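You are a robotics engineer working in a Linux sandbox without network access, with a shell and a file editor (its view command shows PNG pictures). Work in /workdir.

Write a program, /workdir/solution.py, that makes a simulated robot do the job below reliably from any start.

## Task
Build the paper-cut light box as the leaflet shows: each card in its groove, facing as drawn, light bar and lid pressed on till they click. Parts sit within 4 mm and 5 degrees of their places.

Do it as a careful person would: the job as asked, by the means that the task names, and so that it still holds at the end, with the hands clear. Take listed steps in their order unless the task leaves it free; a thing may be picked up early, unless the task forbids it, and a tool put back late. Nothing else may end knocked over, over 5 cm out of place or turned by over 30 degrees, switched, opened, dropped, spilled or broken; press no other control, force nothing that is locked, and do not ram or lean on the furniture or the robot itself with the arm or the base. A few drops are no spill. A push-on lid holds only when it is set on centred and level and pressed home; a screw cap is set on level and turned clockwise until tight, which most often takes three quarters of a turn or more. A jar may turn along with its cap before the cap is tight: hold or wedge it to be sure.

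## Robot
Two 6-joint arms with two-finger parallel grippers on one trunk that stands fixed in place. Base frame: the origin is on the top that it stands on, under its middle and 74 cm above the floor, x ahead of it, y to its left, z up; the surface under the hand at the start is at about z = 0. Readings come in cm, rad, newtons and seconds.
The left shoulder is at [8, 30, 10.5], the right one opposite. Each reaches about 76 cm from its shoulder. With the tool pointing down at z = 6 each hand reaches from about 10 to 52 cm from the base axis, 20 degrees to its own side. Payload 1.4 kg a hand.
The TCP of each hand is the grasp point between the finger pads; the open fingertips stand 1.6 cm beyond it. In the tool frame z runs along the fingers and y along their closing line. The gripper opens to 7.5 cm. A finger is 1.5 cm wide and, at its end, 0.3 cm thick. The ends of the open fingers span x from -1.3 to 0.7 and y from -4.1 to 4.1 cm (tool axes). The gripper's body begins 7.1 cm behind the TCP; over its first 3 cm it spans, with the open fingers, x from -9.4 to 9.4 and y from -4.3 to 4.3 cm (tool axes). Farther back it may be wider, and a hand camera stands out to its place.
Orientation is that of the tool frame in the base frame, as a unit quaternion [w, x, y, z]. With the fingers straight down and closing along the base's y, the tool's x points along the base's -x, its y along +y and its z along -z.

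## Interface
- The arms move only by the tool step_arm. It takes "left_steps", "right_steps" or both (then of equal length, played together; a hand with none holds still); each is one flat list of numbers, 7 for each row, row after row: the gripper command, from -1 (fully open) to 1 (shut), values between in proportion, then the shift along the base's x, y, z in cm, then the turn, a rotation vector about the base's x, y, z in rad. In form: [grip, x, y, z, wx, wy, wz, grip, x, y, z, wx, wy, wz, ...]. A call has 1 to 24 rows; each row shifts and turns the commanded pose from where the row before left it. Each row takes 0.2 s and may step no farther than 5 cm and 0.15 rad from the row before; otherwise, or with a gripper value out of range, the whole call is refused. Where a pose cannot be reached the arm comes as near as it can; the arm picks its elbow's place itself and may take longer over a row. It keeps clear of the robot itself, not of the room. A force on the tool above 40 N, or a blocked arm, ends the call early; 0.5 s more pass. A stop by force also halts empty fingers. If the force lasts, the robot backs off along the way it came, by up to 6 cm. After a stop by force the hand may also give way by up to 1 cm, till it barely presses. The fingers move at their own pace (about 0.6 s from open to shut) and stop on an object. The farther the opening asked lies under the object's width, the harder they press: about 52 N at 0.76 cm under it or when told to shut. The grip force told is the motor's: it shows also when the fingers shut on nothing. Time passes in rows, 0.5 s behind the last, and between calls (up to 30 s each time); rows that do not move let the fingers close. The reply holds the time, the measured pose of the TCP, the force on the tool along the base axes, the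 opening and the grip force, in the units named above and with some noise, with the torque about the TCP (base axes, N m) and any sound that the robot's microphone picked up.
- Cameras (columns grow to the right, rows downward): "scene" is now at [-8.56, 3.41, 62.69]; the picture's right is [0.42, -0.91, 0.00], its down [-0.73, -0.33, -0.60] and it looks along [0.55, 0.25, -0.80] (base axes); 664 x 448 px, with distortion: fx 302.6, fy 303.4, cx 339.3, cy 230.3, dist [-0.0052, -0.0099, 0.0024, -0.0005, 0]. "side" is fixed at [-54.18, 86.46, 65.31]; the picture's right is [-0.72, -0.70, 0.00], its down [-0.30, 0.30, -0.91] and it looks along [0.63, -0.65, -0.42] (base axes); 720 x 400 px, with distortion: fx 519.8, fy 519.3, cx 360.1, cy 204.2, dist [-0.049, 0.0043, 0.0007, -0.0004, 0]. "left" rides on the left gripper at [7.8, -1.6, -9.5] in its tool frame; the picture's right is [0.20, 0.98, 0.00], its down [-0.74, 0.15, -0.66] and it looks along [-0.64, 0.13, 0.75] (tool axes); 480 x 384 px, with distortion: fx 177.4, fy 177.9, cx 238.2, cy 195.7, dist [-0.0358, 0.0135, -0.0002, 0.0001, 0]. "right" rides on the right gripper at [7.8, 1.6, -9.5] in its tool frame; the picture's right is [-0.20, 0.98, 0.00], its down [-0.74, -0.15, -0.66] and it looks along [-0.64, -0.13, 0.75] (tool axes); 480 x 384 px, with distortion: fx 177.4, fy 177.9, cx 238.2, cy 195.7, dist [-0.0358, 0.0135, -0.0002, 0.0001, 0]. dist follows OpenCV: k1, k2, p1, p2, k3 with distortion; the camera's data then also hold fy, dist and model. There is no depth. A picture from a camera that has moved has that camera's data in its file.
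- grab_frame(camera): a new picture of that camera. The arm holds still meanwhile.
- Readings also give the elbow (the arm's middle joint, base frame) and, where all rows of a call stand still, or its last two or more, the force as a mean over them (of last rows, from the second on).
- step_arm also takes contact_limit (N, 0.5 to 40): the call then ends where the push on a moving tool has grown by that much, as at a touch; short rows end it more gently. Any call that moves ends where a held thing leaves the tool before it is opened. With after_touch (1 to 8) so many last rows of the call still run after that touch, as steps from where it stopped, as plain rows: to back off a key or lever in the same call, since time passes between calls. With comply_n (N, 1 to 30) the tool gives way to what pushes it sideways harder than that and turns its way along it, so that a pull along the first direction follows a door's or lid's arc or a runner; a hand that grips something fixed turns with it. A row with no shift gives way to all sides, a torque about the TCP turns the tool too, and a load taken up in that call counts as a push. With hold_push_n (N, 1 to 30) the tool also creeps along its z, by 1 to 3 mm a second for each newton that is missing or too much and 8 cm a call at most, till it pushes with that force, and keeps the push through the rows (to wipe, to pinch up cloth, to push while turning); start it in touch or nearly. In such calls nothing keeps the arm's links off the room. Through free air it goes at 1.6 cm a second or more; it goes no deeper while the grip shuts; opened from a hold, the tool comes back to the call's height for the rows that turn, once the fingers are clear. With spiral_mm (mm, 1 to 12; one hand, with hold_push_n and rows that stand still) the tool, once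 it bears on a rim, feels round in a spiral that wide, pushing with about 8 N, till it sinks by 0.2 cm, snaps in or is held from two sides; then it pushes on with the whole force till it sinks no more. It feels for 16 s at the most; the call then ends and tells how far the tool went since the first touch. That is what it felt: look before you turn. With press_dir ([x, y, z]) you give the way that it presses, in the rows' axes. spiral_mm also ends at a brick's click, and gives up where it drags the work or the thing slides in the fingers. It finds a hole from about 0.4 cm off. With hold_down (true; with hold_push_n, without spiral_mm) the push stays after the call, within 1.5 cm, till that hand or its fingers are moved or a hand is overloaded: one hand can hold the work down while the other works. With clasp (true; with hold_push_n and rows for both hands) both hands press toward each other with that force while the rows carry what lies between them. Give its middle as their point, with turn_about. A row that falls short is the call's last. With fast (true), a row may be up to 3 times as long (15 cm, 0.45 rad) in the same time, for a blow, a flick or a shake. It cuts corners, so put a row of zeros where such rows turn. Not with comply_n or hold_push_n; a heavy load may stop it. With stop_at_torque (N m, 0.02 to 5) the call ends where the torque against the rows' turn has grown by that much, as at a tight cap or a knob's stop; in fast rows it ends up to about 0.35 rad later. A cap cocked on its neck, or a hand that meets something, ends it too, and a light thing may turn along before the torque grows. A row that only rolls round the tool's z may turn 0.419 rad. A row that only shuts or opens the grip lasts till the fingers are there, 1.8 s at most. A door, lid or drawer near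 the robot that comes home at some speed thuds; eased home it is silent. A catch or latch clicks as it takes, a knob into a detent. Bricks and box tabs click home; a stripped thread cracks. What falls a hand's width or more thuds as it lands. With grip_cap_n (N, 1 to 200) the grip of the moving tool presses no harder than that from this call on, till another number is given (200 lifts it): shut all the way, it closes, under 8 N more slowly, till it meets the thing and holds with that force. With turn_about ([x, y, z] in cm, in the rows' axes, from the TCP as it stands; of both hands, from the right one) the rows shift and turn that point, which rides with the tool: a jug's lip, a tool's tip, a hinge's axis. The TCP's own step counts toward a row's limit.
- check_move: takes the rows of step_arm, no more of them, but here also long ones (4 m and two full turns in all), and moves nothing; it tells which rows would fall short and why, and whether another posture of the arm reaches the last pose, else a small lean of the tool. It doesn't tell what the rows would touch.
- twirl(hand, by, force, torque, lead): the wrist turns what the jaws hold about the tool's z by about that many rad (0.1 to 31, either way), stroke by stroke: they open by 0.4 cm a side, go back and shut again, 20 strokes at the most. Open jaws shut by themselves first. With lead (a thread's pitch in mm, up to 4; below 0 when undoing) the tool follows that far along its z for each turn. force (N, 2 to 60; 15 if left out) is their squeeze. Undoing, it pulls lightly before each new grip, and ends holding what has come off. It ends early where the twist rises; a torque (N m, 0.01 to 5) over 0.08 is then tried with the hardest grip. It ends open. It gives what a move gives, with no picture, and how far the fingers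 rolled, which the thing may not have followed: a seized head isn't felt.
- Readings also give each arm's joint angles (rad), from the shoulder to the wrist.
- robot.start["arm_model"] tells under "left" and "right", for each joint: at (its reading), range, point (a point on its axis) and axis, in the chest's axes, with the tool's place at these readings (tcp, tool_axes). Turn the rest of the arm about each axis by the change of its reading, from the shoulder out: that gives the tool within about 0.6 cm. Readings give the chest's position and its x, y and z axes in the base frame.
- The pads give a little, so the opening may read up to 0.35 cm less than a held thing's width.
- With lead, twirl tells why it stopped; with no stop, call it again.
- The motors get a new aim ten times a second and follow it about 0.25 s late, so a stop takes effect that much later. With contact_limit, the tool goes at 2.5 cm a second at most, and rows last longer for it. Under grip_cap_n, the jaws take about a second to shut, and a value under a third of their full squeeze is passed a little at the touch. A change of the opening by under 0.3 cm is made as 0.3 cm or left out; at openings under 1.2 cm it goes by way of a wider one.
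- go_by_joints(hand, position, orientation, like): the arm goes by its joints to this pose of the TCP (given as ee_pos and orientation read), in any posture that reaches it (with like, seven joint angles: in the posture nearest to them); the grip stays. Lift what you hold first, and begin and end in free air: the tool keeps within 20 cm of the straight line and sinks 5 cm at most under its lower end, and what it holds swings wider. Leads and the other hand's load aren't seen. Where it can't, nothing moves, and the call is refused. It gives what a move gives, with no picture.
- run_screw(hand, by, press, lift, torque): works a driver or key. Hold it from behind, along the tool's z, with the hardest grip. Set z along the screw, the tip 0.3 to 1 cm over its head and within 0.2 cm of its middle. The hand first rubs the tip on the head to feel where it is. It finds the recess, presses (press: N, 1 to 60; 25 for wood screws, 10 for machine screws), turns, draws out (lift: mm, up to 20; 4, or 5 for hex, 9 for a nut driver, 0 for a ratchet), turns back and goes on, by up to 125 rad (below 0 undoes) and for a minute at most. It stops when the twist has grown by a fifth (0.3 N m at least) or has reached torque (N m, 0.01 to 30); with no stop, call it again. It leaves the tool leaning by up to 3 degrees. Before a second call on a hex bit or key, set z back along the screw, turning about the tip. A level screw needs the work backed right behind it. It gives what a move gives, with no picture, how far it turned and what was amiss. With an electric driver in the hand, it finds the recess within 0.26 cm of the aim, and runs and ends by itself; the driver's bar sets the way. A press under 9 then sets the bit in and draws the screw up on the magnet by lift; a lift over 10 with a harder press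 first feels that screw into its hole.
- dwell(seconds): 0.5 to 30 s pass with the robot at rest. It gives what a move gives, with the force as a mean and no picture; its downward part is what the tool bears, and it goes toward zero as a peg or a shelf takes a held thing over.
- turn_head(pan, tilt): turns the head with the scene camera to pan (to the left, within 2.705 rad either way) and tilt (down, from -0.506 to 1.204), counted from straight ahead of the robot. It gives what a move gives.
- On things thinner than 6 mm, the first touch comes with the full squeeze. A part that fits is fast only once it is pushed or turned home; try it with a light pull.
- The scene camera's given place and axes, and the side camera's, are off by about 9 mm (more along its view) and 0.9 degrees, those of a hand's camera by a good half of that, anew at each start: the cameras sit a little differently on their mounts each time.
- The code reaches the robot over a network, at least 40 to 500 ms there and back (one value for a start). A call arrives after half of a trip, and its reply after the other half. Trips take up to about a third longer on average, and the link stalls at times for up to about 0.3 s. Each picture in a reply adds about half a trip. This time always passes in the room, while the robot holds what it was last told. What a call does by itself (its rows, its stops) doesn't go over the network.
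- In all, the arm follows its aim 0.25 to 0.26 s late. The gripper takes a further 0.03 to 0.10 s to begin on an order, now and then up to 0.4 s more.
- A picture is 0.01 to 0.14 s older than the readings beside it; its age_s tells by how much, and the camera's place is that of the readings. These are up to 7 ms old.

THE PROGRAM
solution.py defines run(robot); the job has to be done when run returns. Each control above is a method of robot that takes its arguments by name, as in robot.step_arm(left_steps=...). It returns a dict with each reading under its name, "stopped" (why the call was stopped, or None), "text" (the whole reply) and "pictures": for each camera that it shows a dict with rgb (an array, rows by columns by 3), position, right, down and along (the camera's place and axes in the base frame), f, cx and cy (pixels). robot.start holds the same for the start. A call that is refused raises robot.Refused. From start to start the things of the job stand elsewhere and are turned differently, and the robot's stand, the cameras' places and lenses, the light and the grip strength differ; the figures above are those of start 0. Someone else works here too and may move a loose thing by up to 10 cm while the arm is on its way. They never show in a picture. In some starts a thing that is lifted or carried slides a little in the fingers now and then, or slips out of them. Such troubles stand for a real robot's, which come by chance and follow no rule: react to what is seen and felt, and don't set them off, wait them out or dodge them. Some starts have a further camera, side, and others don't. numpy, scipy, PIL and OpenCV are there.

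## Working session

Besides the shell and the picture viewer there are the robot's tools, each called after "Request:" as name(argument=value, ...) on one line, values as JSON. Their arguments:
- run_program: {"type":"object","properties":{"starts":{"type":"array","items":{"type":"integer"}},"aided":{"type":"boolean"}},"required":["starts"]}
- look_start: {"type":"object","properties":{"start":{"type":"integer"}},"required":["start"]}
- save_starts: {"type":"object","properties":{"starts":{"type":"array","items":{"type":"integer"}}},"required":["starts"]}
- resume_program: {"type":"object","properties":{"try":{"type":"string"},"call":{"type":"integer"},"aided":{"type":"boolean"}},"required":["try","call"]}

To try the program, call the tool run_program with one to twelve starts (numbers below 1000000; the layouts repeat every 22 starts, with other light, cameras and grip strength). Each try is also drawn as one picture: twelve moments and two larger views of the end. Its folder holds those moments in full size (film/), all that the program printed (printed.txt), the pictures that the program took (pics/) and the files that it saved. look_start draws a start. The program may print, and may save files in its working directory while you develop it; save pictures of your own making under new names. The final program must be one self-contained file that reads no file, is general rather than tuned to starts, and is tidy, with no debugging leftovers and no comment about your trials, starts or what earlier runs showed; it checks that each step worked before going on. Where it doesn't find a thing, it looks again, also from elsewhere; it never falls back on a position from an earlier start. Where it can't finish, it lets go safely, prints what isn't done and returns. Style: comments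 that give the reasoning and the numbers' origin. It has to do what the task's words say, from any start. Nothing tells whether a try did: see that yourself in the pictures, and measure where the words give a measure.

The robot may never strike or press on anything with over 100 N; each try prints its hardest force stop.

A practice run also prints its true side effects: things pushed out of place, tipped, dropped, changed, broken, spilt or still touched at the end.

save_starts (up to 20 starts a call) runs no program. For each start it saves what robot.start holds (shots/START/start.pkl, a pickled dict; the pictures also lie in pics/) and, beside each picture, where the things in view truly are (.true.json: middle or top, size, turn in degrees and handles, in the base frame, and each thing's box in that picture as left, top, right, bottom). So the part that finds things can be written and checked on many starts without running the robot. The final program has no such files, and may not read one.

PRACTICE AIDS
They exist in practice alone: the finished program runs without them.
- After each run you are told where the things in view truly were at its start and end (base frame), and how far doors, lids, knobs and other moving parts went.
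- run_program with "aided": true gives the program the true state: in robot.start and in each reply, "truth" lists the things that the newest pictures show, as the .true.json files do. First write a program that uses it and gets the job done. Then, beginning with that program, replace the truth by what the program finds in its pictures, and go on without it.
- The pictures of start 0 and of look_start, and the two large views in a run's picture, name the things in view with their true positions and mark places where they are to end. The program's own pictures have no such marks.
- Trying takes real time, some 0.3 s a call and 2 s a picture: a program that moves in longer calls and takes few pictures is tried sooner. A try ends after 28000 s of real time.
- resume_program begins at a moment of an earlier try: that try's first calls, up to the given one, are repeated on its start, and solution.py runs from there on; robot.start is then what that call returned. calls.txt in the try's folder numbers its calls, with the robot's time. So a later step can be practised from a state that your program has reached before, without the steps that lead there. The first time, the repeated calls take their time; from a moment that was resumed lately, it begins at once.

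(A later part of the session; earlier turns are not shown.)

```bash
cd /workdir; cat src/g_job.py; echo ------; cat tr.py x0.py; cat tt.sh; cat t37.py
```

```text
# -------------------------------------------------------------------- the job

PARKED = {hand: hand_pose((37, 30 * side, 23), 0, 28) for hand, side in SIDE.items()}
LOOKOUTS = ((13, 23, -60), (15, 9, 60), (-3, 9, 95), (-1, 33, -50), (-3, 2, -90))     # x, y from the case; yaw


def lower_corners(name, T):
    shape = SHAPES[name]
    return xf(T, corners(shape.low, shape.high)[::2])


class Builder:
    def __init__(self, robot):
        self.robot, self.scene = robot, Scene(robot)
        self.arms, self.belief, self.carrier = self.scene.arms, self.scene.belief, self.scene.carrier
        self.failed_grips = {name: [] for name in SEATS}

    # Moving.

    def joints(self, hand, T):
        q, room = self.scene.joints_for(hand, T)
        if np.min(room) < 0.015:
            raise Trouble(f'a pose is out of the {hand} arm\'s reach')
        return q

    def travel(self, hand, T):
        """Through free space; the repeated corners keep the arm from cutting them."""
        arm, q = self.arms[hand], self.joints(hand, T)
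        arm.regain()
        if norm(q - arm.q) > 0.04:
            arm.follow(np.repeat(Space(self.scene, hand).route(arm.q, q), 2, 0), pace=0.8)

    def straight(self, hand, *tools, pace=0.3):
        line = [self.scene.place(hand)]
        for T in tools:
            start, count = line[-1], int(norm(gap(line[-1], T) * LEVER) / 0.6) + 2
            line += [between(start, T, share) for share in np.linspace(0, 1, count + 1)[1:]]
        self.arms[hand].follow(self.joints(hand, np.array(line[1:])), pace)

    def raised(self, hand, T, rise):
        """A pose above this one. Where the wrist is near its limit, the tool
        swings about the fingertips as it rises, in the plane of the fingers."""
        options = np.array([pose(rise * Z) @ T @ pose(FINGERTIP * Z) @ turn(Y, swing) @ pose(-FINGERTIP * Z)
                            for swing in (0, 4, -4, 8, -8, 12, -12, 16, 20)])
        return options[np.minimum(self.scene.joints_for(hand, options)[1], 0.06).argmax()]

    def rise(self, hand, height):
        self.straight(hand, self.raised(hand, self.scene.place(hand), height))

    def tool_for(self, name, goal):
        """The tool pose that puts a held part at a pose in the case's axes."""
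        return self.scene.place('case') @ goal @ inv(self.belief[name])

    def carry(self, name, *goals):
        self.straight(self.carrier[name], *[self.tool_for(name, goal) for goal in goals])

    def hold_camera(self, hand, position, yaw, tilt):
        """Go to a pose to look from, or to the nearest free one."""
        changes = np.array(list(itertools.product((0, 3), (0, 10, 20), (0, -15, 15))))
        options = np.array([hand_pose(position + up * Z, yaw, tilt + more, lean) for up, more, lean in changes])
        q, room = self.scene.joints_for(hand, options)
        free = (room > ROOM) & (Space(self.scene, hand).clearance(q) > 1.5)
        if free.any():
            self.travel(hand, options[free.argmax()])

    def park(self, hand):
        """High over its own side, where the arm hides nothing from the head."""
        self.travel(hand, PARKED[hand])

    # Finding.

    def survey(self):
        scene = self.scene
        for hand, arm in self.arms.items():
            self.straight(hand, pose(3 * Z) @ scene.place(hand) @ turn(Y, -8), pace=0.5)
            arm.follow([self.joints(hand, PARKED[hand])])
        for pan, tilt in ((0.2, 1.0), (0.6, 1.15), (-0.3, 1.1)):
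            self.robot.turn_head(pan=pan, tilt=tilt)
            view = scene.picture('scene')
            if scene.search(view, 'case'):
                break
        else:
            raise Trouble('the case was not found')
        for name in ('lid', *CARDS, 'bar'):
            scene.search(view, name)
        # Two close looks at the case tell how each arm's readings are off.
        for hand, side in SIDE.items():
            for back, yaw in ((12, 50), (3, 90)):
                self.hold_camera(hand, xf(scene.place('case'), (3, back * side, 20)), -yaw * side, 35)
                scene.look(hand, 'case')
            self.park(hand)

    def find(self, name):
        """With the head first, then from above the mat's corners and from behind the case."""
        scene = self.scene

        def spotted(camera):
            view = scene.picture(camera)
            scene.spot(view, 'case')
            return scene.spot(view, name)

        for hand in HANDS:
            self.park(hand)
        if spotted('scene'):
            return
        for hand, side in SIDE.items():
            for x, y, yaw in LOOKOUTS:
                self.hold_camera(hand, xf(scene.place('case'), (x, y * side, 16)), yaw * side, 0)
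                if spotted(hand):
                    return
            self.park(hand)
        raise Trouble(f'the {name} was not found')

    # Taking and putting down.

    def resting(self, name):
        """A card wobbles in its rack, and is taken as if upright."""
        place = self.scene.place(name)
        return upright(place) if name in CARDS and not self.carrier[name] else place

    def take(self, name, grip):
        scene, hand, arm, how = self.scene, grip.hand, self.arms[grip.hand], HANDLING[name]
        trace('grip', name, grip)

        def goal():
            return self.resting(name) @ turn(Z, grip.flip) @ grip.tool

        def look():
            view = scene.picture(hand)
            if scene.measure(view, name) is False:
                scene.search(view, name)
                raise Trouble(f'the {name} is not where it was')
            scene.measure(view, 'case')
            trace('note', 'grasp miss', gap(scene.place(hand), goal()))

        self.failed_grips[name].append(grip)        # until the part is seen in the fingers
        self.park(OTHER[hand])
        arm.jaws(how.opening)
        self.travel(hand, self.raised(hand, goal(), how.rise))
        look()
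        if Space(scene, hand, how.opening, name).clearance(self.joints(hand, goal())[None]) < 0.1:
            raise Trouble(f'seen from near, this grip on the {name} is not free')
        for height, tolerance in ((1.7, 0.3), (0, 0.25)):
            for _ in range(3):
                self.straight(hand, self.raised(hand, goal(), height) if height else goal())
                look()
                arm.learn(0.4)
                if norm((arm.chain.tool(arm.goal) - arm.chain.tool(arm.q))[:3, 3]) < tolerance:
                    break
        held = pinched(name, scene.relative(name, hand) @ turn(Z, grip.flip))
        arm.jaws(how.width + 0.7)
        arm.jaws(0)
        trace('note', 'opening', arm.opening)
        self.belief.set(name, held, spread(0.2, 1.5) if name == 'lid' else spread((0.08, 0.2, 0.2), (2, 1.2, 1.2)))
        self.carrier[name] = hand
        self.rise(hand, how.rise)
        self.watch(name, 3)
        self.failed_grips[name].pop()

    def over_case(self, name):
        return (np.abs(self.scene.relative(name, 'case')[:2, 3]) < (CASE_X, CASE_Y)).all()

    def holds(self, name):
        """Whether a part is still between the fingers; the pads take up half of a card's thickness.
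        One that has slipped out over the case is looked for in its seat first."""
        hand = self.carrier.get(name)
        if hand in HANDS and self.arms[hand].opening < 0.2 * HANDLING[name].width:
            if self.over_case(name):
                self.expect_in_seat(name)
            else:
                del self.carrier[name]
        return self.carrier.get(name) in HANDS

    def expect_in_seat(self, name):
        self.belief.set(name, SEATS[name], spread((0.05, 0.1, 0.6), (1.5, 0.3, 0.2)))
        self.carrier[name] = 'case'

    def watch(self, name, slide=1.0):
        """Look at a held part and the case; gives the part's pose in the case's axes."""
        if not self.holds(name):
            raise Trouble(f'the {name} is not in the fingers')
        scene, hand = self.scene, self.carrier[name]
        self.belief.loosen(name, slide * spread((0.005, 0.04, 0.04), (0.3, 0.08, 0.08)))
        self.belief.loosen('case', ON_MAT * 0.02)
        if scene.look(hand, 'case', name)[name] is False:
            self.belief.loosen(name, slide_of(name))
            if not scene.look(hand, name)[name]:
                raise Trouble(f'the {name} cannot be made out in the fingers')
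        view = scene.picture('scene')
        scene.spot(view, 'case')
        scene.measure(view, name)
        if name == 'lid':
            scene.look(OTHER[hand], name, 'case')
        trace('held', name)
        return scene.relative(name, 'case')

    def let_go(self, name):
        hand = self.carrier[name]
        if self.over_case(name):
            self.expect_in_seat(name)
        else:
            self.belief.set(name, upright(self.scene.place(name)), ON_MAT / 2)
            self.carrier[name] = None
        self.belief.loosen('case', ON_MAT * 0.05)
        self.arms[hand].jaws(HANDLING[name].width + 1.1)
        self.rise(hand, 3.5)
        self.scene.look(hand, 'case', name)

    def free_spot(self, name):
        """The place on the mat behind the case from which the bar or the lid can be gripped best."""
        scene, hand, spots = self.scene, self.carrier[name], []
        space = Space(scene, hand, HANDLING[name].opening, name)
        for x, y, yaw in itertools.product((14, 16.3), (-20, -8, 0, 6), (0, -20, 20, 180, 160, -160)):
            spot = pose((x, y, 0)) @ turn(Z, yaw)
            place = scene.place('case') @ spot
            q, room = scene.joints_for(hand, self.tool_for(name, spot))
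            if (room > 0.1 and space.clearance(q[None]) > 0.8
                    and least_distance((place @ SHAPES[name].boxes)[None], space.fixed) > 0.5):
                grip = choose_grip(scene, name, place)
                spots.append((grip.worth if grip else -99, spot))
        if not spots:
            raise Trouble(f'there is no free place for the {name}')
        return max(spots, key=lambda pair: pair[0])[1]

    def put_down(self, name):
        """Lay the bar or the lid on the mat. A card is leaned against the case, as its rack has no lead-in."""
        hand, spot = self.carrier[name], pose(11.2 * X) @ turn(Y, -10) if name in CARDS else self.free_spot(name)
        trace('note', 'aside', gap(np.eye(4), spot))
        self.travel(hand, self.raised(hand, self.tool_for(name, spot), 2.5))
        self.line_up(name, pose(Z) @ spot, (0.6, 0.6, 0.35))
        self.carry(name, spot)
        self.let_go(name)

    def fetch(self, name):
        """Take a part so that it can be fitted; out of a tight place, in two goes."""
        def best_grip(any_hold=False):
            return choose_grip(self.scene, name, self.resting(name), self.failed_grips[name], any_hold)

        self.find(name)
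        grip = best_grip()
        if grip is None and name not in CARDS and (first := best_grip(any_hold=True)):
            self.take(name, first)
            self.put_down(name)
            grip = best_grip()
        if grip is None:
            raise Trouble(f'no hand can get at the {name}')
        self.take(name, grip)

    # Fitting.

    def line_up(self, name, goal, tolerance, rock=False):
        """Bring a held part to a pose and correct it until the cameras see it there."""
        arm, too_high = self.arms[self.carrier[name]], 0
        for count in range(7):
            if rock and count:
                arm.settle(self.joints(arm.hand, self.tool_for(name, goal)))
            else:
                self.carry(name, goal)
            miss = lower_corners(name, self.watch(name)) - lower_corners(name, goal)
            trace('note', 'line up', np.abs(miss).max(0), 'bias', arm.bias)
            if (np.abs(miss) < np.multiply(tolerance, 1 + count / 12)).all():
                return
            # A part that stays high has landed on something; that says nothing about the arm.
            if rock or miss[:, 2].max() < 0.5:
                arm.learn(0.5 if rock and count else 0.3)
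            elif (too_high := too_high + 1) == 2:
                break
        raise Trouble(f'the {name} stays {np.abs(miss).max():.1f} cm off its way')

    def lead_in(self, name):
        hand = self.carrier[name]
        hover, *stations = way_in(name, SIDE[hand])
        self.travel(hand, self.raised(hand, self.tool_for(name, hover), 0.8))
        if name == 'lid':
            # The lid hides the case from the hand that holds it, so the other hand looks from the side.
            self.hold_camera(OTHER[hand], xf(self.scene.place('case'), (2, -17 * SIDE[hand], 17)), 80 * SIDE[hand], 45)
        self.watch(name, 3)
        self.line_up(name, hover, (0.1, 0.1, 0.3) if name == 'lid' else (0.1, 0.17, 0.3), rock=True)
        if name != 'lid':
            dipped, at_wall, entered, _ = stations
            self.carry(name, dipped)
            self.line_up(name, at_wall, (0.16, 0.16, 0.3))
            self.line_up(name, entered, (0.3, 0.35, 0.45))

    def press_home(self, name):
        """Press straight down, harder each time, until it clicks. Catches take up to 25 N,
        the reading holds up to 9 N of friction besides, and at 40 N the robot stops."""
        hand, arm = self.carrier[name], self.arms[self.carrier[name]]

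        def clicked():
            return 'snap' in arm.heard or 'click' in arm.heard

        arm.heard = ''
        self.line_up(name, SEATS[name], (0.35, 0.35, 0.45))
        q, force = self.joints(hand, self.tool_for(name, SEATS[name])), 6
        while not clicked() and arm.force[2] < 34 and force < 55:
            force += 4
            arm.push(q, self.belief[name][:3, 3], -force * Z)
            trace('note', 'press', force, arm.force)
        arm.push(q, np.zeros(3), np.zeros(3))
        if not clicked():
            raise Trouble(f'the {name} did not click')
        self.let_go(name)

    def drop_in(self, name):
        """The fingers stop just over the rim, as there is no room for them to open
        between cards. The card slides the last 2 cm down its grooves."""
        hand = self.carrier[name]
        self.line_up(name, way_in(name, 1)[-1], (0.3, 0.35, 0.5))
        tip = xf(SEATS[name] @ inv(self.belief[name]), FINGERTIP * Z)
        self.line_up(name, pose((RIM + 0.3 - tip[2]) * Z) @ SEATS[name], (0.4, 0.4, 0.5))
        release = self.scene.place(hand)
        self.let_go(name)
        if not self.seated(name):
            # One that may have stuck gets a push from the shut fingertips, which then have to get down to the rim.
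            self.arms[hand].jaws(0)
            self.straight(hand, pose(-0.2 * Z) @ release)
            self.expect_in_seat(name)
            if (self.scene.place(hand) - release)[2, 3] > 0.2:
                raise Trouble(f'the {name} does not go down its grooves')
            self.rise(hand, 3.5)

    def seated(self, name):
        """Whether a card is seen at the bottom of its grooves."""
        if self.carrier.get(name) != 'case':
            return False
        seen = self.scene.look('scene', 'case', name)[name]
        trace('note', 'SEATED ' + name, seen, gap(SEATS[name], self.belief[name]))
        return seen is not False and lower_corners(name, self.belief[name])[:, 2].max() < WALL + 0.45

    def fit(self, name):
        if not self.holds(name):
            if name in CARDS and self.seated(name):
                return
            self.fetch(name)
        self.lead_in(name)
        if name in CARDS:
            self.drop_in(name)
        else:
            self.press_home(name)

    # Going on after trouble.

    def back_off(self):
        """Draw the hands straight up from wherever the last step has left them."""
        held = {self.carrier[name]: name for name in SEATS if self.holds(name)}
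        for hand, arm in self.arms.items():
            if hand in held:
                low = lower_corners(held[hand], self.scene.relative(held[hand], 'case'))[:, 2].min()
                self.rise(hand, max((RIM + 0.8 if self.over_case(held[hand]) else 2.6) - low, 0))
            elif 'case' in self.carrier and Space(self.scene, hand).clearance(arm.q[None]) < 1.2:
                self.rise(hand, 3.5)

    def clear_hands(self):
        for name in filter(self.holds, SEATS):
            self.put_down(name)
        for hand in HANDS if 'case' in self.carrier else ():
            self.park(hand)

    def persist(self, step, *arguments):
        for tries_left in range(6, -1, -1):
            try:
                self.back_off()
                return step(*arguments)
            except Trouble as trouble:
                trace('note', 'TROUBLE', trouble)
                if not tries_left:
                    raise
                print(f'Trying again, as {trouble}.')


def run(robot):
    builder, to_do = Builder(robot), list(SEATS)
    try:
        builder.persist(builder.survey)
        while to_do:
            builder.persist(builder.fit, to_do[0])
            to_do.pop(0)
        print('The light box is built.')
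    except Trouble as trouble:
        print(f'Not fitted: {", ".join(to_do)}, as {trouble}.')
    try:
        builder.persist(builder.clear_hands)
    except Trouble as trouble:
        print(f'The hands are not clear, as {trouble}.')

------

import pickle, traceback, time
np.set_printoptions(precision=2,suppress=True,linewidth=200)
def tw(t): return np.r_[t[:3],np.degrees(t[3:])]
class TR: log=open('trace.txt','w'); ims={}; B=None; n=0; calls=0; clock=0; rec=[]
def say(*a): print('[%d %.0fs]'%(TR.calls,TR.clock),*a,file=TR.log,flush=True)
class Spy:
    def __init__(s,r): s.r=r; s.start=r.start; s.Refused=r.Refused
    def __getattr__(s,k):
        def f(**kw):
            TR.calls+=1; r=getattr(s.r,k)(**kw); TR.clock=r.get('clock',TR.clock)
            TR.rec.append((k,kw,{a:({c:{x:y for x,y in p.items() if x!='rgb'} for c,p in b.items()} if a=='pictures' else b) for a,b in r.items()}))
            if k!='grab_frame':
                ex=[l for l in r['text'].split('\n') if l and not l.startswith(('clock','left_','right_','chest','head')) and 'joints allow' not in l]
                if ex: say('!!',ex)
            return r
        return f
def trace(k,*a):
    S=TR.B.scene if TR.B else None
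    if k=='fit':
        v,n,f,e,moved=a; say('  fit',v.camera,n,'%.2f'%f.support,len(f.worth),tw(gap(e,f.M)),'MOVED' if moved else '')
        TR.ims.setdefault('%03d_%s'%(TR.calls,v.camera),[]).append((n,f.outline.uv.astype(np.float32),f.worth.astype(np.float16),f.M))
    elif k=='candidate':
        n,T,sc,f=a
        if sc>.55: say('  cand',n,T[:2,3],'%.2f %.2f'%(sc,f.support if f else 0))
    elif k=='held':
        n=a[0]; T=S.relative(n,'case'); c=lower_corners(n,T); C=S.place('case'); d=S.belief.doubt(lambda s:S.relative(n,'case',s))
        say('held',n,'ends',(c[0]+c[2])/2-[SEATS[n][0,3],0,RIM],(c[1]+c[3])/2-[SEATS[n][0,3],0,RIM],'rot',np.degrees(rotvec(T[:3,:3])),'sd',tw(np.sqrt(np.diag(d))),'case',tw(gap(np.eye(4),C)),'F',S.arms[S.carrier[n]].force,S.arms[S.carrier[n]].opening)
    elif k=='grip':
        n,g=a
        if g is None: say('grip',n,None); return
        T=g.tool; say('== grip',n,'%s yaw %d tilt %d y %.1f lean %d worth %.1f'%(g.hand,np.degrees(np.arctan2(-T[0,1],T[1,1])),np.degrees(np.arctan2(-T[2,0],-T[2,2])),xf(T,[0,0,1.65])[1],round(np.degrees(np.arcsin(T[2,1]))),g.worth),'room',S.arms[g.hand].chain.room(g.q),'offs',np.degrees(S.belief[g.hand+' joints']))
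    else: say(*[tw(x) if getattr(x,'shape',0)==(6,) else x for x in a])
def traced(job):
    def run(robot):
        init=Builder.__init__
        def hook(s,r): init(s,r); TR.B=s
        Builder.__init__=hook; t=time.process_time()
        try: job(Spy(robot))
        except Exception: say(traceback.format_exc()); print(traceback.format_exc()[-300:])
        finally: say('cpu',time.process_time()-t); pickle.dump((TR.ims,TR.rec,robot.start),open('trace.pkl','wb'))
    return run
run=traced(run)
#!/bin/sh
# short trace
grep -v "  fit\|cand\|File \"\|~~\|^    " runs/$1/trace.txt | sed 's/ sd \[[^]]*\]//; s/ case \[[^]]*\]//; s/  */ /g; s/ offs.*//; s/ bias.*//; s/ room .*//' | cut -c1-${2:-170}
import glob,re,numpy as np,sys
np.set_printoptions(precision=2,suppress=True,linewidth=200)
rows=[]
for d in sorted(sum([glob.glob(f'runs/{r}_*') for r in sys.argv[1:]],[])):
    hand=None; prev=None
    for l in open(d+'/trace.txt'):
        m=re.search(r'== grip (\w+) (\w+) yaw (-?\d+)',l)
        if m: name,hand,yaw=m.groups(); prev=None
        m=re.search(r'\[(\d+) .*held (\w+) ends \[(.*?)\] \[(.*?)\] rot \[(.*?)\].* F \[(.*?)\]',l)
        if m and m[2] not in('lid',):
            a,b,r,F=[np.array(x.split(),float) for x in m.groups()[2:]]
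            lead,trail=(b,a) if hand=='left' else (a,b); c=int(m[1])
            if prev is not None and c-prev[0]==4 and abs(prev[1][2]-.7)<.5 and lead[2]<.3: rows.append((d[5:],name,hand,prev[1],lead,trail,F,c))
            prev=(c,lead)
for hand in('left','right'):
  for isbar in (0,1):
    R=[r for r in rows if r[2]==hand and (r[1]=='bar')==isbar]
    if not R: continue
    ok=[r for r in R if r[4][2]<-.55]; print(hand,isbar,len(R),len(ok))
    for k in(3,4,5): print('  ',np.mean([r[k] for r in ok],0),np.std([r[k] for r in ok],0))
    for r in R:
        if r[4][2]>=-.55: print('   stuck',*r)
```

```bash
cd /workdir; python3 t37.py 020; for s in 42 44 55; do echo "=== $s"; ./tt.sh 020_start$s | grep -B9 -A6 TROUBLE; done; grep -h '!!' runs/020_*/trace.txt | sed 's/^\[[^]]*\]//' | sort | uniq -c | sort -rn | head -20
```

```text
left 0 73 72
   [0.06 6.76 0.7 ] [0.06 0.08 0.07]
   [ 0.02  6.95 -0.87] [0.05 0.04 0.08]
   [-0.05 -6.96  0.65] [0.08 0.04 0.1 ]
   stuck 020_start55 owl left [-0.02  6.72  0.57] [-0.21  6.81 -0.11] [-0.12 -7.08  1.64] [-3.1 -1.6 11. ] 270
left 1 12 12
   [-0.03  6.62  0.67] [0.04 0.06 0.09]
   [-0.01  7.01 -0.86] [0.09 0.04 0.08]
   [-0.08 -6.82  0.58] [0.11 0.04 0.11]
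right 0 16 16
   [ 0.05 -6.77  0.64] [0.06 0.08 0.1 ]
   [ 0.07 -6.95 -0.89] [0.03 0.05 0.09]
   [0.02 6.97 0.59] [0.05 0.05 0.13]
=== 42
[279 466s] line up [0.12 0.13 0.13]
[283 470s] held owl ends [ 0.02 -6.83 -0.79] [-0.01 7.09 0.74] rot [ 6.27 -2.21 -0.01] F [ 2.6 10.2 6.1] 0.11
[283 470s] line up [0.01 0.23 0.18]
[286 473s] held owl ends [ 0.01 -6.94 -0.85] [-0.04 6.97 0.71] rot [ 6.37 -1.88 0.1 ] F [0.7 8. 4.5] 0.11
[286 473s] line up [0.02 0.12 0.14]
[289 476s] held owl ends [ 0.34 -6.51 -0.95] [0.28 7.45 0.01] rot [ 3.94 -1.73 0.18] F [-2.2 -9.2 -5.2] 0.11
[289 476s] line up [0.32 0.56 1.22]
[292 479s] held owl ends [ 0.29 -6.51 -0.94] [0.28 7.46 0. ] rot [ 3.87 -1.68 0.01] F [2.2 3.2 9.3] 0.11
[292 479s] line up [0.28 0.56 1.22]
[292 479s] TROUBLE the owl stays 1.2 cm off its way
[296 485s] held owl ends [ 0.06 -6.72 1.33] [-0.11 7.2 2.79] rot [ 6.02 -4.12 0.47] F [ 4.4 11. 7.8] 0.11
[299 488s] held owl ends [ 0.08 -6.57 0.62] [-0.05 7.35 2.17] rot [ 6.37 -4.07 0.3 ] F [-0.3 3.7 0.2] 0.11
[299 488s] line up [0.02 0.18 0.08]
[302 494s] held owl ends [ 0.03 -6.94 0.44] [-0.12 6.99 1.74] rot [ 5.33 -3.71 0.44] F [2.3 5.5 3.3] 0.11
[302 494s] line up [0.08 0.19 0.43]
[305 500s] held owl ends [ 0.16 -6.71 0.84] [0.07 7.2 2.41] rot [ 6.46 -4.27 0.16] F [-0.3 -3.6 -3.7] 0.11
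[305 500s] line up [0.11 0.04 0.26]
[309 504s] held owl ends [ 0.12 -6.84 -0.8 ] [0.04 7.07 0.78] rot [ 6.5 -2.06 0.22] F [ 2.9 12.1 7.4] 0.11
[309 504s] line up [0.09 0.22 0.22]
[312 506s] held owl ends [ 0.06 -6.97 -0.85] [0. 6.95 0.67] rot [ 6.24 -1.94 0.11] F [2.7 7.9 4.5] 0.11
[312 506s] line up [0.03 0.09 0.11]
[315 510s] held owl ends [ 0.23 -6.52 -0.93] [0.25 7.44 0.02] rot [ 3.9 -1.62 -0.17] F [ -2.3 -12.1 -7. ] 0.11
[315 510s] line up [0.25 0.55 1.23]
[318 512s] held owl ends [ 0.23 -6.53 -0.92] [0.25 7.44 0.01] rot [ 3.82 -1.63 -0.13] F [-1.1 -5.4 1. ] 0.11
[318 512s] line up [0.24 0.54 1.22]
[318 512s] TROUBLE the owl stays 1.2 cm off its way
[322 518s] held owl ends [ 0.11 -6.54 2.42] [-0.08 7.34 4.27] rot [ 7.62 -4.37 0.49] F [-0.2 -6.2 -6.4] 0.11
[325 521s] held owl ends [ 0.03 -6.68 0.66] [-0.1 7.24 2.13] rot [ 6.07 -4.09 0.34] F [ 5.4 11.8 8.2] 0.11
[325 521s] line up [0.06 0.07 0.04]
[329 526s] held owl ends [ 0.12 -6.97 -0.69] [0.07 6.94 0.88] rot [ 6.43 -2.04 0.1 ] F [ 3.2 10.9 6.7] 0.11
[329 526s] line up [0.09 0.09 0.31]
[332 528s] held owl ends [ 0.04 -6.95 -0.99] [-0.02 6.97 0.52] rot [ 6.21 -2.08 0.14] F [4.5 7.9 6.7] 0.11
=== 44
[159 266s] held fir ends [ 0.13 -6.21 1.42] [0.02 7.69 3.05] rot [ 6.71 -4.44 0.18] F [ -4.5 -10. -9.8] 0.11
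[162 268s] held fir ends [-0.02 -6.69 0.57] [-0.14 7.23 2.02] rot [ 5.97 -3.84 0.28] F [ 4.2 12.2 7.7] 0.11
[162 268s] line up [0.1 0.06 0.14]
[166 272s] held fir ends [ 0.07 -6.96 -0.85] [0.06 6.97 0.61] rot [ 6. -2.1 -0.06] F [ 5.3 11.2 7.5] 0.11
[166 272s] line up [0.08 0.1 0.05]
[169 275s] held fir ends [ 0.07 -6.83 -1.07] [ 0.05 7.15 -0.31] rot [ 3.12 -1.79 0.05] F [ -5.8 -12.5 -5.9] 0.11
[169 275s] line up [0.06 0.24 0.91]
[172 277s] held fir ends [ 0.05 -6.85 -1.05] [ 0.05 7.13 -0.32] rot [ 2.97 -1.29 -0.01] F [-5.5 -5.9 -3.9] 0.11
[172 277s] line up [0.04 0.22 0.89]
[172 277s] TROUBLE the fir stays 0.9 cm off its way
[176 283s] held fir ends [ 0.07 -6.73 1.27] [-0.13 7.21 2.54] rot [ 5.27 -4.21 0.61] F [ 7.3 10.1 8. ] 0.11
[179 285s] held fir ends [ 0.09 -6.81 0.57] [-0.01 7.12 1.99] rot [ 5.84 -4.01 0.21] F [4.3 9.4 6.8] 0.11
[179 285s] line up [0.04 0.06 0.17]
[183 289s] held fir ends [ 0.06 -6.99 -0.99] [0.07 6.94 0.42] rot [ 5.75 -1.97 -0.14] F [ 5.4 10.6 7.4] 0.11
[183 289s] line up [0.09 0.08 0.15]
[186 292s] held fir ends [ 0.07 -6.99 -1.69] [ 0.06 7. -1.21] rot [ 1.93 -1.48 0. ] F [ -4.5 -11.6 -8.4] 0.11
--
[256 391s] line up [0.04 0.2 0.09]
[259 397s] held owl ends [-0.02 -6.86 0.6 ] [-0.1 7.07 2.02] rot [ 5.83 -4.01 0.13] F [-0.8 -0.8 -2.8] 0.11
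[259 397s] line up [0.08 0.11 0.14]
[263 400s] held owl ends [ 0.09 -6.95 -0.93] [0.04 6.98 0.47] rot [ 5.72 -2.24 0.11] F [0.7 4.7 2.7] 0.11
[263 400s] line up [0.06 0.12 0.1 ]
[266 403s] held owl ends [ 0.11 -6.72 -1.06] [ 0.05 7.25 -0.2 ] rot [ 3.49 -1.83 0.22] F [ -4.4 -11.2 -6.2] 0.11
[266 403s] line up [0.1 0.35 1.01]
[269 406s] held owl ends [ 0.06 -6.8 -1.02] [ 0.07 7.18 -0.28] rot [ 3.01 -1.46 -0.06] F [ -5.8 -10.9 -6.5] 0.11
[269 406s] line up [0.06 0.27 0.93]
[269 406s] TROUBLE the owl stays 0.9 cm off its way
[273 411s] held owl ends [-0.03 -6.75 1.71] [-0.17 7.18 3.15] rot [ 5.9 -4.76 0.31] F [-1.1 -1.5 -5.1] 0.11
[276 414s] held owl ends [ 0.14 -6.84 0.66] [-0.01 7.08 2.18] rot [ 6.27 -4.26 0.37] F [3.7 9.9 6.7] 0.11
[276 414s] line up [0.08 0.09 0.04]
[280 417s] held owl ends [ 0.11 -6.99 -0.9 ] [0.05 6.94 0.56] rot [ 5.99 -2.25 0.11] F [ 3.9 11.7 7.2] 0.11
[280 417s] line up [0.08 0.07 0.01]
[283 420s] held owl ends [ 0.08 -6.81 -1.11] [ 0.06 7.17 -0.32] rot [ 3.24 -1.5 0.05] F [ -4.3 -10.8 -6.6] 0.11
=== 55
[260 419s] held owl ends [-0.11 -7.16 2.97] [0.04 6.76 1.49] rot [-6.09 -4.25 -0.39] F [ 1.3 -2.6 2. ] 0.11
[263 422s] held owl ends [ 0.08 -7.02 2.05] [0.11 6.92 0.69] rot [-5.59 -3.75 0.05] F [ 2.3 -3.7 5.4] 0.11
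[263 422s] line up [0.12 0.17 0.11]
[266 428s] held owl ends [-0.1 -7.2 2.04] [-0.02 6.72 0.57] rot [-6.02 -3.79 -0.13] F [ 1.6 -0.4 -0.5] 0.11
[266 428s] line up [0.08 0.03 0.13]
[270 431s] held owl ends [-0.12 -7.08 1.64] [-0.21 6.81 -0.11] rot [-7.17 -2.67 0.52] F [-3.1 -1.6 11. ] 0.11
[270 431s] line up [0.24 0.25 1.08]
[273 434s] held owl ends [-0.14 -7.1 1.65] [-0.2 6.79 -0.13] rot [-7.27 -2.57 0.39] F [-1.5 -2.4 14.3] 0.11
[273 434s] line up [0.23 0.28 1.08]
[273 434s] TROUBLE the owl stays 1.1 cm off its way
[277 437s] held owl ends [-0.27 -7.23 2.99] [-0.17 6.69 1.48] rot [-6.21 -3.79 -0.21] F [-1.1 3.4 -5.3] 0.11
[280 440s] held owl ends [-0.21 -7.26 2.08] [-0.08 6.67 0.62] rot [-6.02 -3.76 -0.32] F [ 2.4 -3.3 6.6] 0.11
[280 440s] line up [0.17 0.08 0.08]
[283 446s] held owl ends [-0.1 -7.21 2.06] [0.02 6.71 0.58] rot [-6.1 -4.02 -0.31] F [-1.3 -0.3 0. ] 0.11
[283 446s] line up [0.06 0.04 0.12]
[287 449s] held owl ends [-0.1 -6.97 0.65] [-0.03 6.93 -0.94] rot [-6.52 -1.98 -0.15] F [-1.3 -2.9 3.4] 0.11
     24  !! ['heard: snap']
```

```bash
cd /workdir; grep -h SEATED runs/020_*/trace.txt | awk '{print $4,$5}' | sort | uniq -c; tail -qn1 runs/020_*/trace.txt
```

```text
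     12 fir True
     12 grass True
     12 hill True
     12 mount True
     12 owl True
     12 sky True
     12 tree True
[471 728s] cpu 130.97069376
[424 606s] cpu 118.215108225
[434 617s] cpu 122.383470015
[423 632s] cpu 137.38116136600001
[402 605s] cpu 126.18928067499999
[420 625s] cpu 119.39930301300001
[408 638s] cpu 121.94138708899999
[395 667s] cpu 122.844209821
[444 674s] cpu 145.610080977
[386 714s] cpu 110.66818278
[447 652s] cpu 128.33428007700002
[418 610s] cpu 119.683086942
```

```bash
cd /workdir; ls runs | tr '\n' ' '; for r in $(ls runs | grep -E '_start(9|15)$' | tail -4); do echo "=== $r"; ./tt.sh $r | grep -m2 -B8 -A5 TROUBLE; done
```

```text
002_start1 004_start0 005_start10 006_start10 007_start1 007_start10 008_start1 009_start0 009_start14 009_start5 010_start10 011_start0 011_start11 011_start2 011_start5 012_start11 013_start11 014_start0 014_start1 014_start14 015_start0 015_start1 015_start11 015_start12 015_start13 015_start14 015_start3 015_start4 015_start6 015_start7 015_start8 015_start9 016_start0 016_start1 016_start11 016_start12 016_start3 016_start4 016_start6 016_start9 017_start15 017_start16 017_start17 017_start18 017_start19 017_start20 017_start21 017_start24 017_start27 017_start29 017_start32 017_start35 018_start15 018_start20 018_start9 019_start20 019_start3 019_start4 020_start42 020_start44 020_start45 020_start46 020_start47 020_start50 020_start52 020_start53 020_start55 020_start58 020_start59 020_start63 === 016_start9
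[17 65s] == grip bar left yaw 85 tilt 0 y 2.0 lean 0 worth 11.8
[20 74s] grasp miss [-0.74 0.55 3.19 -0.92 -0.66 0.31]
[22 77s] grasp miss [-0.02 -0.14 1.67 0.36 -0.31 0.08]
[24 79s] grasp miss [-0.11 -0.02 0.09 0.21 -0.16 -0.36]
[26 83s] opening 1.53
[29 86s] held bar ends [-10.35 20.8 -7.69] [-9.07 34.64 -7.68] rot [ 0.01 -0.98 -5.31] F [-0.4 0.7 -5.9] 1.53
[29 86s] aside [ 14. 0. 0. 0. 0. -20.] 13
[30 93s] !! ['stopped in row 8 (left hand): the held thing left the tool; the commanded pose is now the measured one']
[30 93s] TROUBLE the left arm was stopped: stopped in row 8 (left hand): the held thing left the tool; the commanded pose is now the measured one
[42 132s] == grip bar left yaw 85 tilt 18 y -2.0 lean 0 worth 12.2
[45 144s] grasp miss [ 0.65 -0.19 2.88 -0.12 -0.23 -0.13]
[47 146s] grasp miss [ 0.64 -0.02 1.63 -0.23 0.09 0.02]
[49 148s] grasp miss [-0.01 -0.07 0.01 -0.22 0.12 0.09]
[51 152s] opening 1.5
=== 017_start15
[39 104s] held bar ends [ 7.68 -6.57 -9.95] [12.49 6.48 -9.96] rot [ -0.03 0.16 -20.23] F [-0.6 0.7 -3.9] 1.51
[39 104s] line up [0.05 0.06 0.16]
[44 111s] == grip bar left yaw -90 tilt 14 y 0.0 lean 0 worth 11.5
[47 115s] grasp miss [ 0.74 -0.09 2.9 0.24 -0.06 -0.25]
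[49 117s] grasp miss [ 0.45 -0.19 1.62 0.32 -0. -0.19]
[51 119s] grasp miss [-0. -0.07 -0.04 0.15 -0.03 0.04]
[53 122s] opening 1.51
[54 124s] !! ['stopped in row 10 (left hand): the held thing left the tool; the commanded pose is now the measured one']
[54 124s] TROUBLE the left arm was stopped: stopped in row 10 (left hand): the held thing left the tool; the commanded pose is now the measured one
[59 136s] == grip bar left yaw -90 tilt 14 y 0.0 lean 0 worth 11.5
[63 147s] grasp miss [ 0.59 0.18 2.83 -0.26 0.13 0.17]
[65 149s] grasp miss [ 0.49 0.11 1.93 -0.15 0.09 0.08]
[67 151s] grasp miss [ 0.01 -0.13 -0.11 0.15 0.01 0.09]
[69 155s] opening 1.51
--
[284 431s] held owl ends [ 0.14 -7.18 2.25] [0.18 6.74 0.74] rot [-6.21 -4.08 0.09] F [ 0.3 -0.9 1.2] 0.11
[284 431s] line up [0.25 0.01 0.09]
[287 437s] held owl ends [-0.14 -7.2 2.14] [-0.05 6.72 0.65] rot [-6.1 -3.86 -0.17] F [ 1.5 -0.5 1.4] 0.11
[287 437s] line up [0.05 0.03 0.05]
[291 440s] held owl ends [-0.02 -6.95 1.58] [-0.18 6.94 -0.14] rot [-7.04 -2.65 0.83] F [-3.4 -0.9 10.4] 0.11
[291 440s] line up [0.18 0.12 1.02]
[294 442s] held owl ends [-0.09 -7.02 1.52] [-0.16 6.88 -0.16] rot [-6.88 -2.66 0.48] F [ 0. 0.4 12.2] 0.11
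[294 442s] line up [0.16 0.18 0.96]
[294 442s] TROUBLE the owl stays 1.0 cm off its way
[298 446s] held owl ends [-0.29 -7.19 2.91] [-0.12 6.75 1.59] rot [-5.45 -4.04 -0.51] F [-1.7 3.4 -7.1] 0.11
[301 448s] held owl ends [-0.19 -7.13 2.09] [-0.12 6.78 0.58] rot [-6.21 -3.63 -0.11] F [ 2.4 -2.3 5. ] 0.11
[301 448s] line up [0.12 0.04 0.12]
[304 454s] held owl ends [-0.01 -7.12 2.26] [0.08 6.81 0.82] rot [-5.9 -4.32 -0.16] F [ 0.8 -0.3 0.9] 0.11
[304 454s] line up [0.09 0.06 0.12]
=== 018_start15
[32 84s] held sky ends [-0.61 -6.91 2.6 ] [-0.47 7.04 1.35] rot [-5.14 -3.48 -0.4 ] F [ 6. -0.4 5.6] 0.11
[32 84s] aside [11.89 20.62 -0. -0. -0. -0.47]
[36 90s] held sky ends [ 9.71 13.67 -8.38] [ 9.8 27.67 -8.41] rot [-0.11 0.18 -0.34] F [6.8 3.5 2.7] 0.11
[36 90s] line up [0.05 0.06 0.02]
[40 97s] held sky ends [ 9.83 13.68 -9.22] [ 9.87 27.68 -9.21] rot [ 0.06 -0.77 -0.17] F [ 3.6 -0.2 16.1] 0.11
[40 97s] line up [0.1 0.06 1.4 ]
[43 100s] held sky ends [ 9.84 13.65 -9.22] [ 9.89 27.65 -9.21] rot [ 0.06 -1.03 -0.21] F [ 2.3 4.3 16.9] 0.11
[43 100s] line up [0.11 0.03 1.39]
[43 100s] TROUBLE the sky stays 1.4 cm off its way
[47 107s] held sky ends [-0.12 -7.03 2.73] [0. 6.9 1.41] rot [-5.42 -4.16 -0.32] F [4.9 0.1 5. ] 0.11
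[47 107s] aside [11.9 20.62 -0. -0. -0. -0.5 ]
[51 114s] held sky ends [10.08 13.8 -8.2 ] [10.13 27.8 -8.16] rot [ 0.18 -0.56 -0.17] F [-5.1 -3.4 -2.8] 0.11
[51 114s] line up [0.35 0.18 0.24]
[54 117s] held sky ends [ 9.5 13.45 -8.46] [ 9.62 27.45 -8.5 ] rot [-0.16 0.46 -0.5 ] F [0.5 1.5 2.3] 0.11
--
[57 119s] held sky ends [ 9.55 13.67 -8.48] [ 9.64 27.67 -8.53] rot [-0.22 0.29 -0.38] F [-4.4 -3. -2.9] 0.11
[57 119s] line up [0.22 0.06 0.13]
[60 122s] held sky ends [ 9.67 13.48 -8.47] [ 9.84 27.48 -8.5 ] rot [-0.14 0.15 -0.72] F [-7. -1.1 -5.3] 0.11
[60 122s] line up [0.07 0.14 0.1 ]
[64 128s] held sky ends [ 9.94 13.65 -9.24] [ 9.98 27.65 -9.21] rot [ 0.1 -0.8 -0.19] F [ 4.3 -0.1 15.1] 0.11
[64 128s] line up [0.2 0.04 1.39]
[67 131s] held sky ends [ 9.93 13.64 -9.23] [ 9.99 27.64 -9.21] rot [ 0.08 -0.94 -0.22] F [ 4.1 1.3 14.7] 0.11
[67 131s] line up [0.2 0.02 1.39]
[67 131s] TROUBLE the sky stays 1.4 cm off its way
[71 138s] held sky ends [ 0.04 -7.38 3. ] [0.17 6.55 1.58] rot [-5.82 -4.25 -0.32] F [ 5.6 -0.6 4.8] 0.11
[71 138s] aside [11.9 20.62 -0. -0. -0. -0.5 ]
[75 145s] held sky ends [10. 13.7 -8.35] [10.11 27.7 -8.33] rot [ 0.08 -0.25 -0.46] F [-3.2 -2.6 0.2] 0.11
[75 145s] line up [0.26 0.08 0.08]
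[78 148s] held sky ends [ 9.61 13.64 -8.54] [ 9.72 27.64 -8.55] rot [-0.06 0.39 -0.45] F [8.9 2.5 2.2] 0.11
=== 018_start9
[42 106s] held sky ends [10.16 13.39 -8.31] [10.35 27.39 -8.25] rot [ 0.24 -0.45 -0.76] F [-0.5 1.3 -4.3] 0.09
[42 106s] line up [0.19 0.09 0.15]
[45 110s] held sky ends [10.24 13.44 -8.3 ] [10.29 27.44 -8.32] rot [-0.09 -0.24 -0.21] F [-7.3 -2.5 -4.9] 0.09
[45 110s] line up [0.17 0.03 0.1 ]
[49 117s] held sky ends [ 9.91 13.35 -9.24] [ 9.88 27.35 -9.24] rot [-0. -0.24 0.09] F [ 4.4 -1.4 15.5] 0.09
[49 117s] line up [0.27 0.13 1.36]
[52 121s] held sky ends [ 9.9 13.37 -9.22] [ 9.88 27.37 -9.21] rot [ 0.03 -0.26 0.12] F [ 2.9 -1.2 14.5] 0.09
[52 121s] line up [0.28 0.1 1.39]
[52 121s] TROUBLE the sky stays 1.4 cm off its way
[56 129s] held sky ends [ 0.17 -6.91 2.87] [0.23 7.02 1.53] rot [-5.5 -4.4 -0.05] F [ 6.7 -0.8 6.1] 0.09
[56 129s] aside [12.24 20.46 -0. 0. -0. -0.35]
[60 137s] held sky ends [ 9.91 13.42 -8.59] [10.02 27.42 -8.63] rot [-0.15 0.49 -0.43] F [6.5 2.4 2.6] 0.09
[60 137s] line up [0.18 0.05 0.23]
[63 140s] held sky ends [10.08 13.41 -8.28] [10.18 27.41 -8.29] rot [-0.02 -0.24 -0.45] F [-0.2 2. -3.9] 0.09
--
[93 194s] held hill ends [ -2.2 -27.41 -8.77] [ -2.09 -13.41 -8.67] rot [ 0.4 -0.08 -0.45] F [ 3.5 -8.6 4.7] 0.09
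[93 194s] line up [0.11 0.1 0.37]
[96 197s] held hill ends [ -2.14 -27.58 -8.47] [ -2.09 -13.58 -8.48] rot [-0.06 -0.01 -0.22] F [-0.1 -0.2 -4.3] 0.09
[96 197s] line up [0.14 0.07 0.08]
[100 205s] held hill ends [ -2.04 -27.63 -9.03] [ -1.99 -13.63 -9.23] rot [-0.79 -0.9 -0.21] F [ 1.5 -3.3 12.8] 0.09
[100 205s] line up [0.24 0.12 1.57]
[103 208s] held hill ends [ -1.95 -27.65 -9.07] [ -1.94 -13.65 -9.26] rot [-0.78 -0.85 -0.07] F [ 1.9 -2.9 12.8] 0.09
[103 208s] line up [0.32 0.14 1.53]
[103 208s] TROUBLE the hill stays 1.5 cm off its way
[107 216s] held hill ends [-0.2 -7.24 3.1 ] [-0.19 6.67 1.53] rot [-6.43 -4.05 0.21] F [ 4.4 -3. 4.7] 0.09
[107 216s] aside [ -1.43 -20.51 -0. -0. 0. -0.3 ]
[111 224s] held hill ends [ -2.17 -27.44 -8.44] [ -2.08 -13.44 -8.34] rot [ 0.39 -0.05 -0.36] F [ 5.1 -9.4 4.4] 0.09
[111 224s] line up [0.11 0.08 0.06]
[115 231s] held hill ends [ -2.47 -27.36 -10.3 ] [ -2.4 -13.36 -10.26] rot [ 0.19 0.12 -0.3 ] F [ 3.2 -7.9 4.3] 0.09
```

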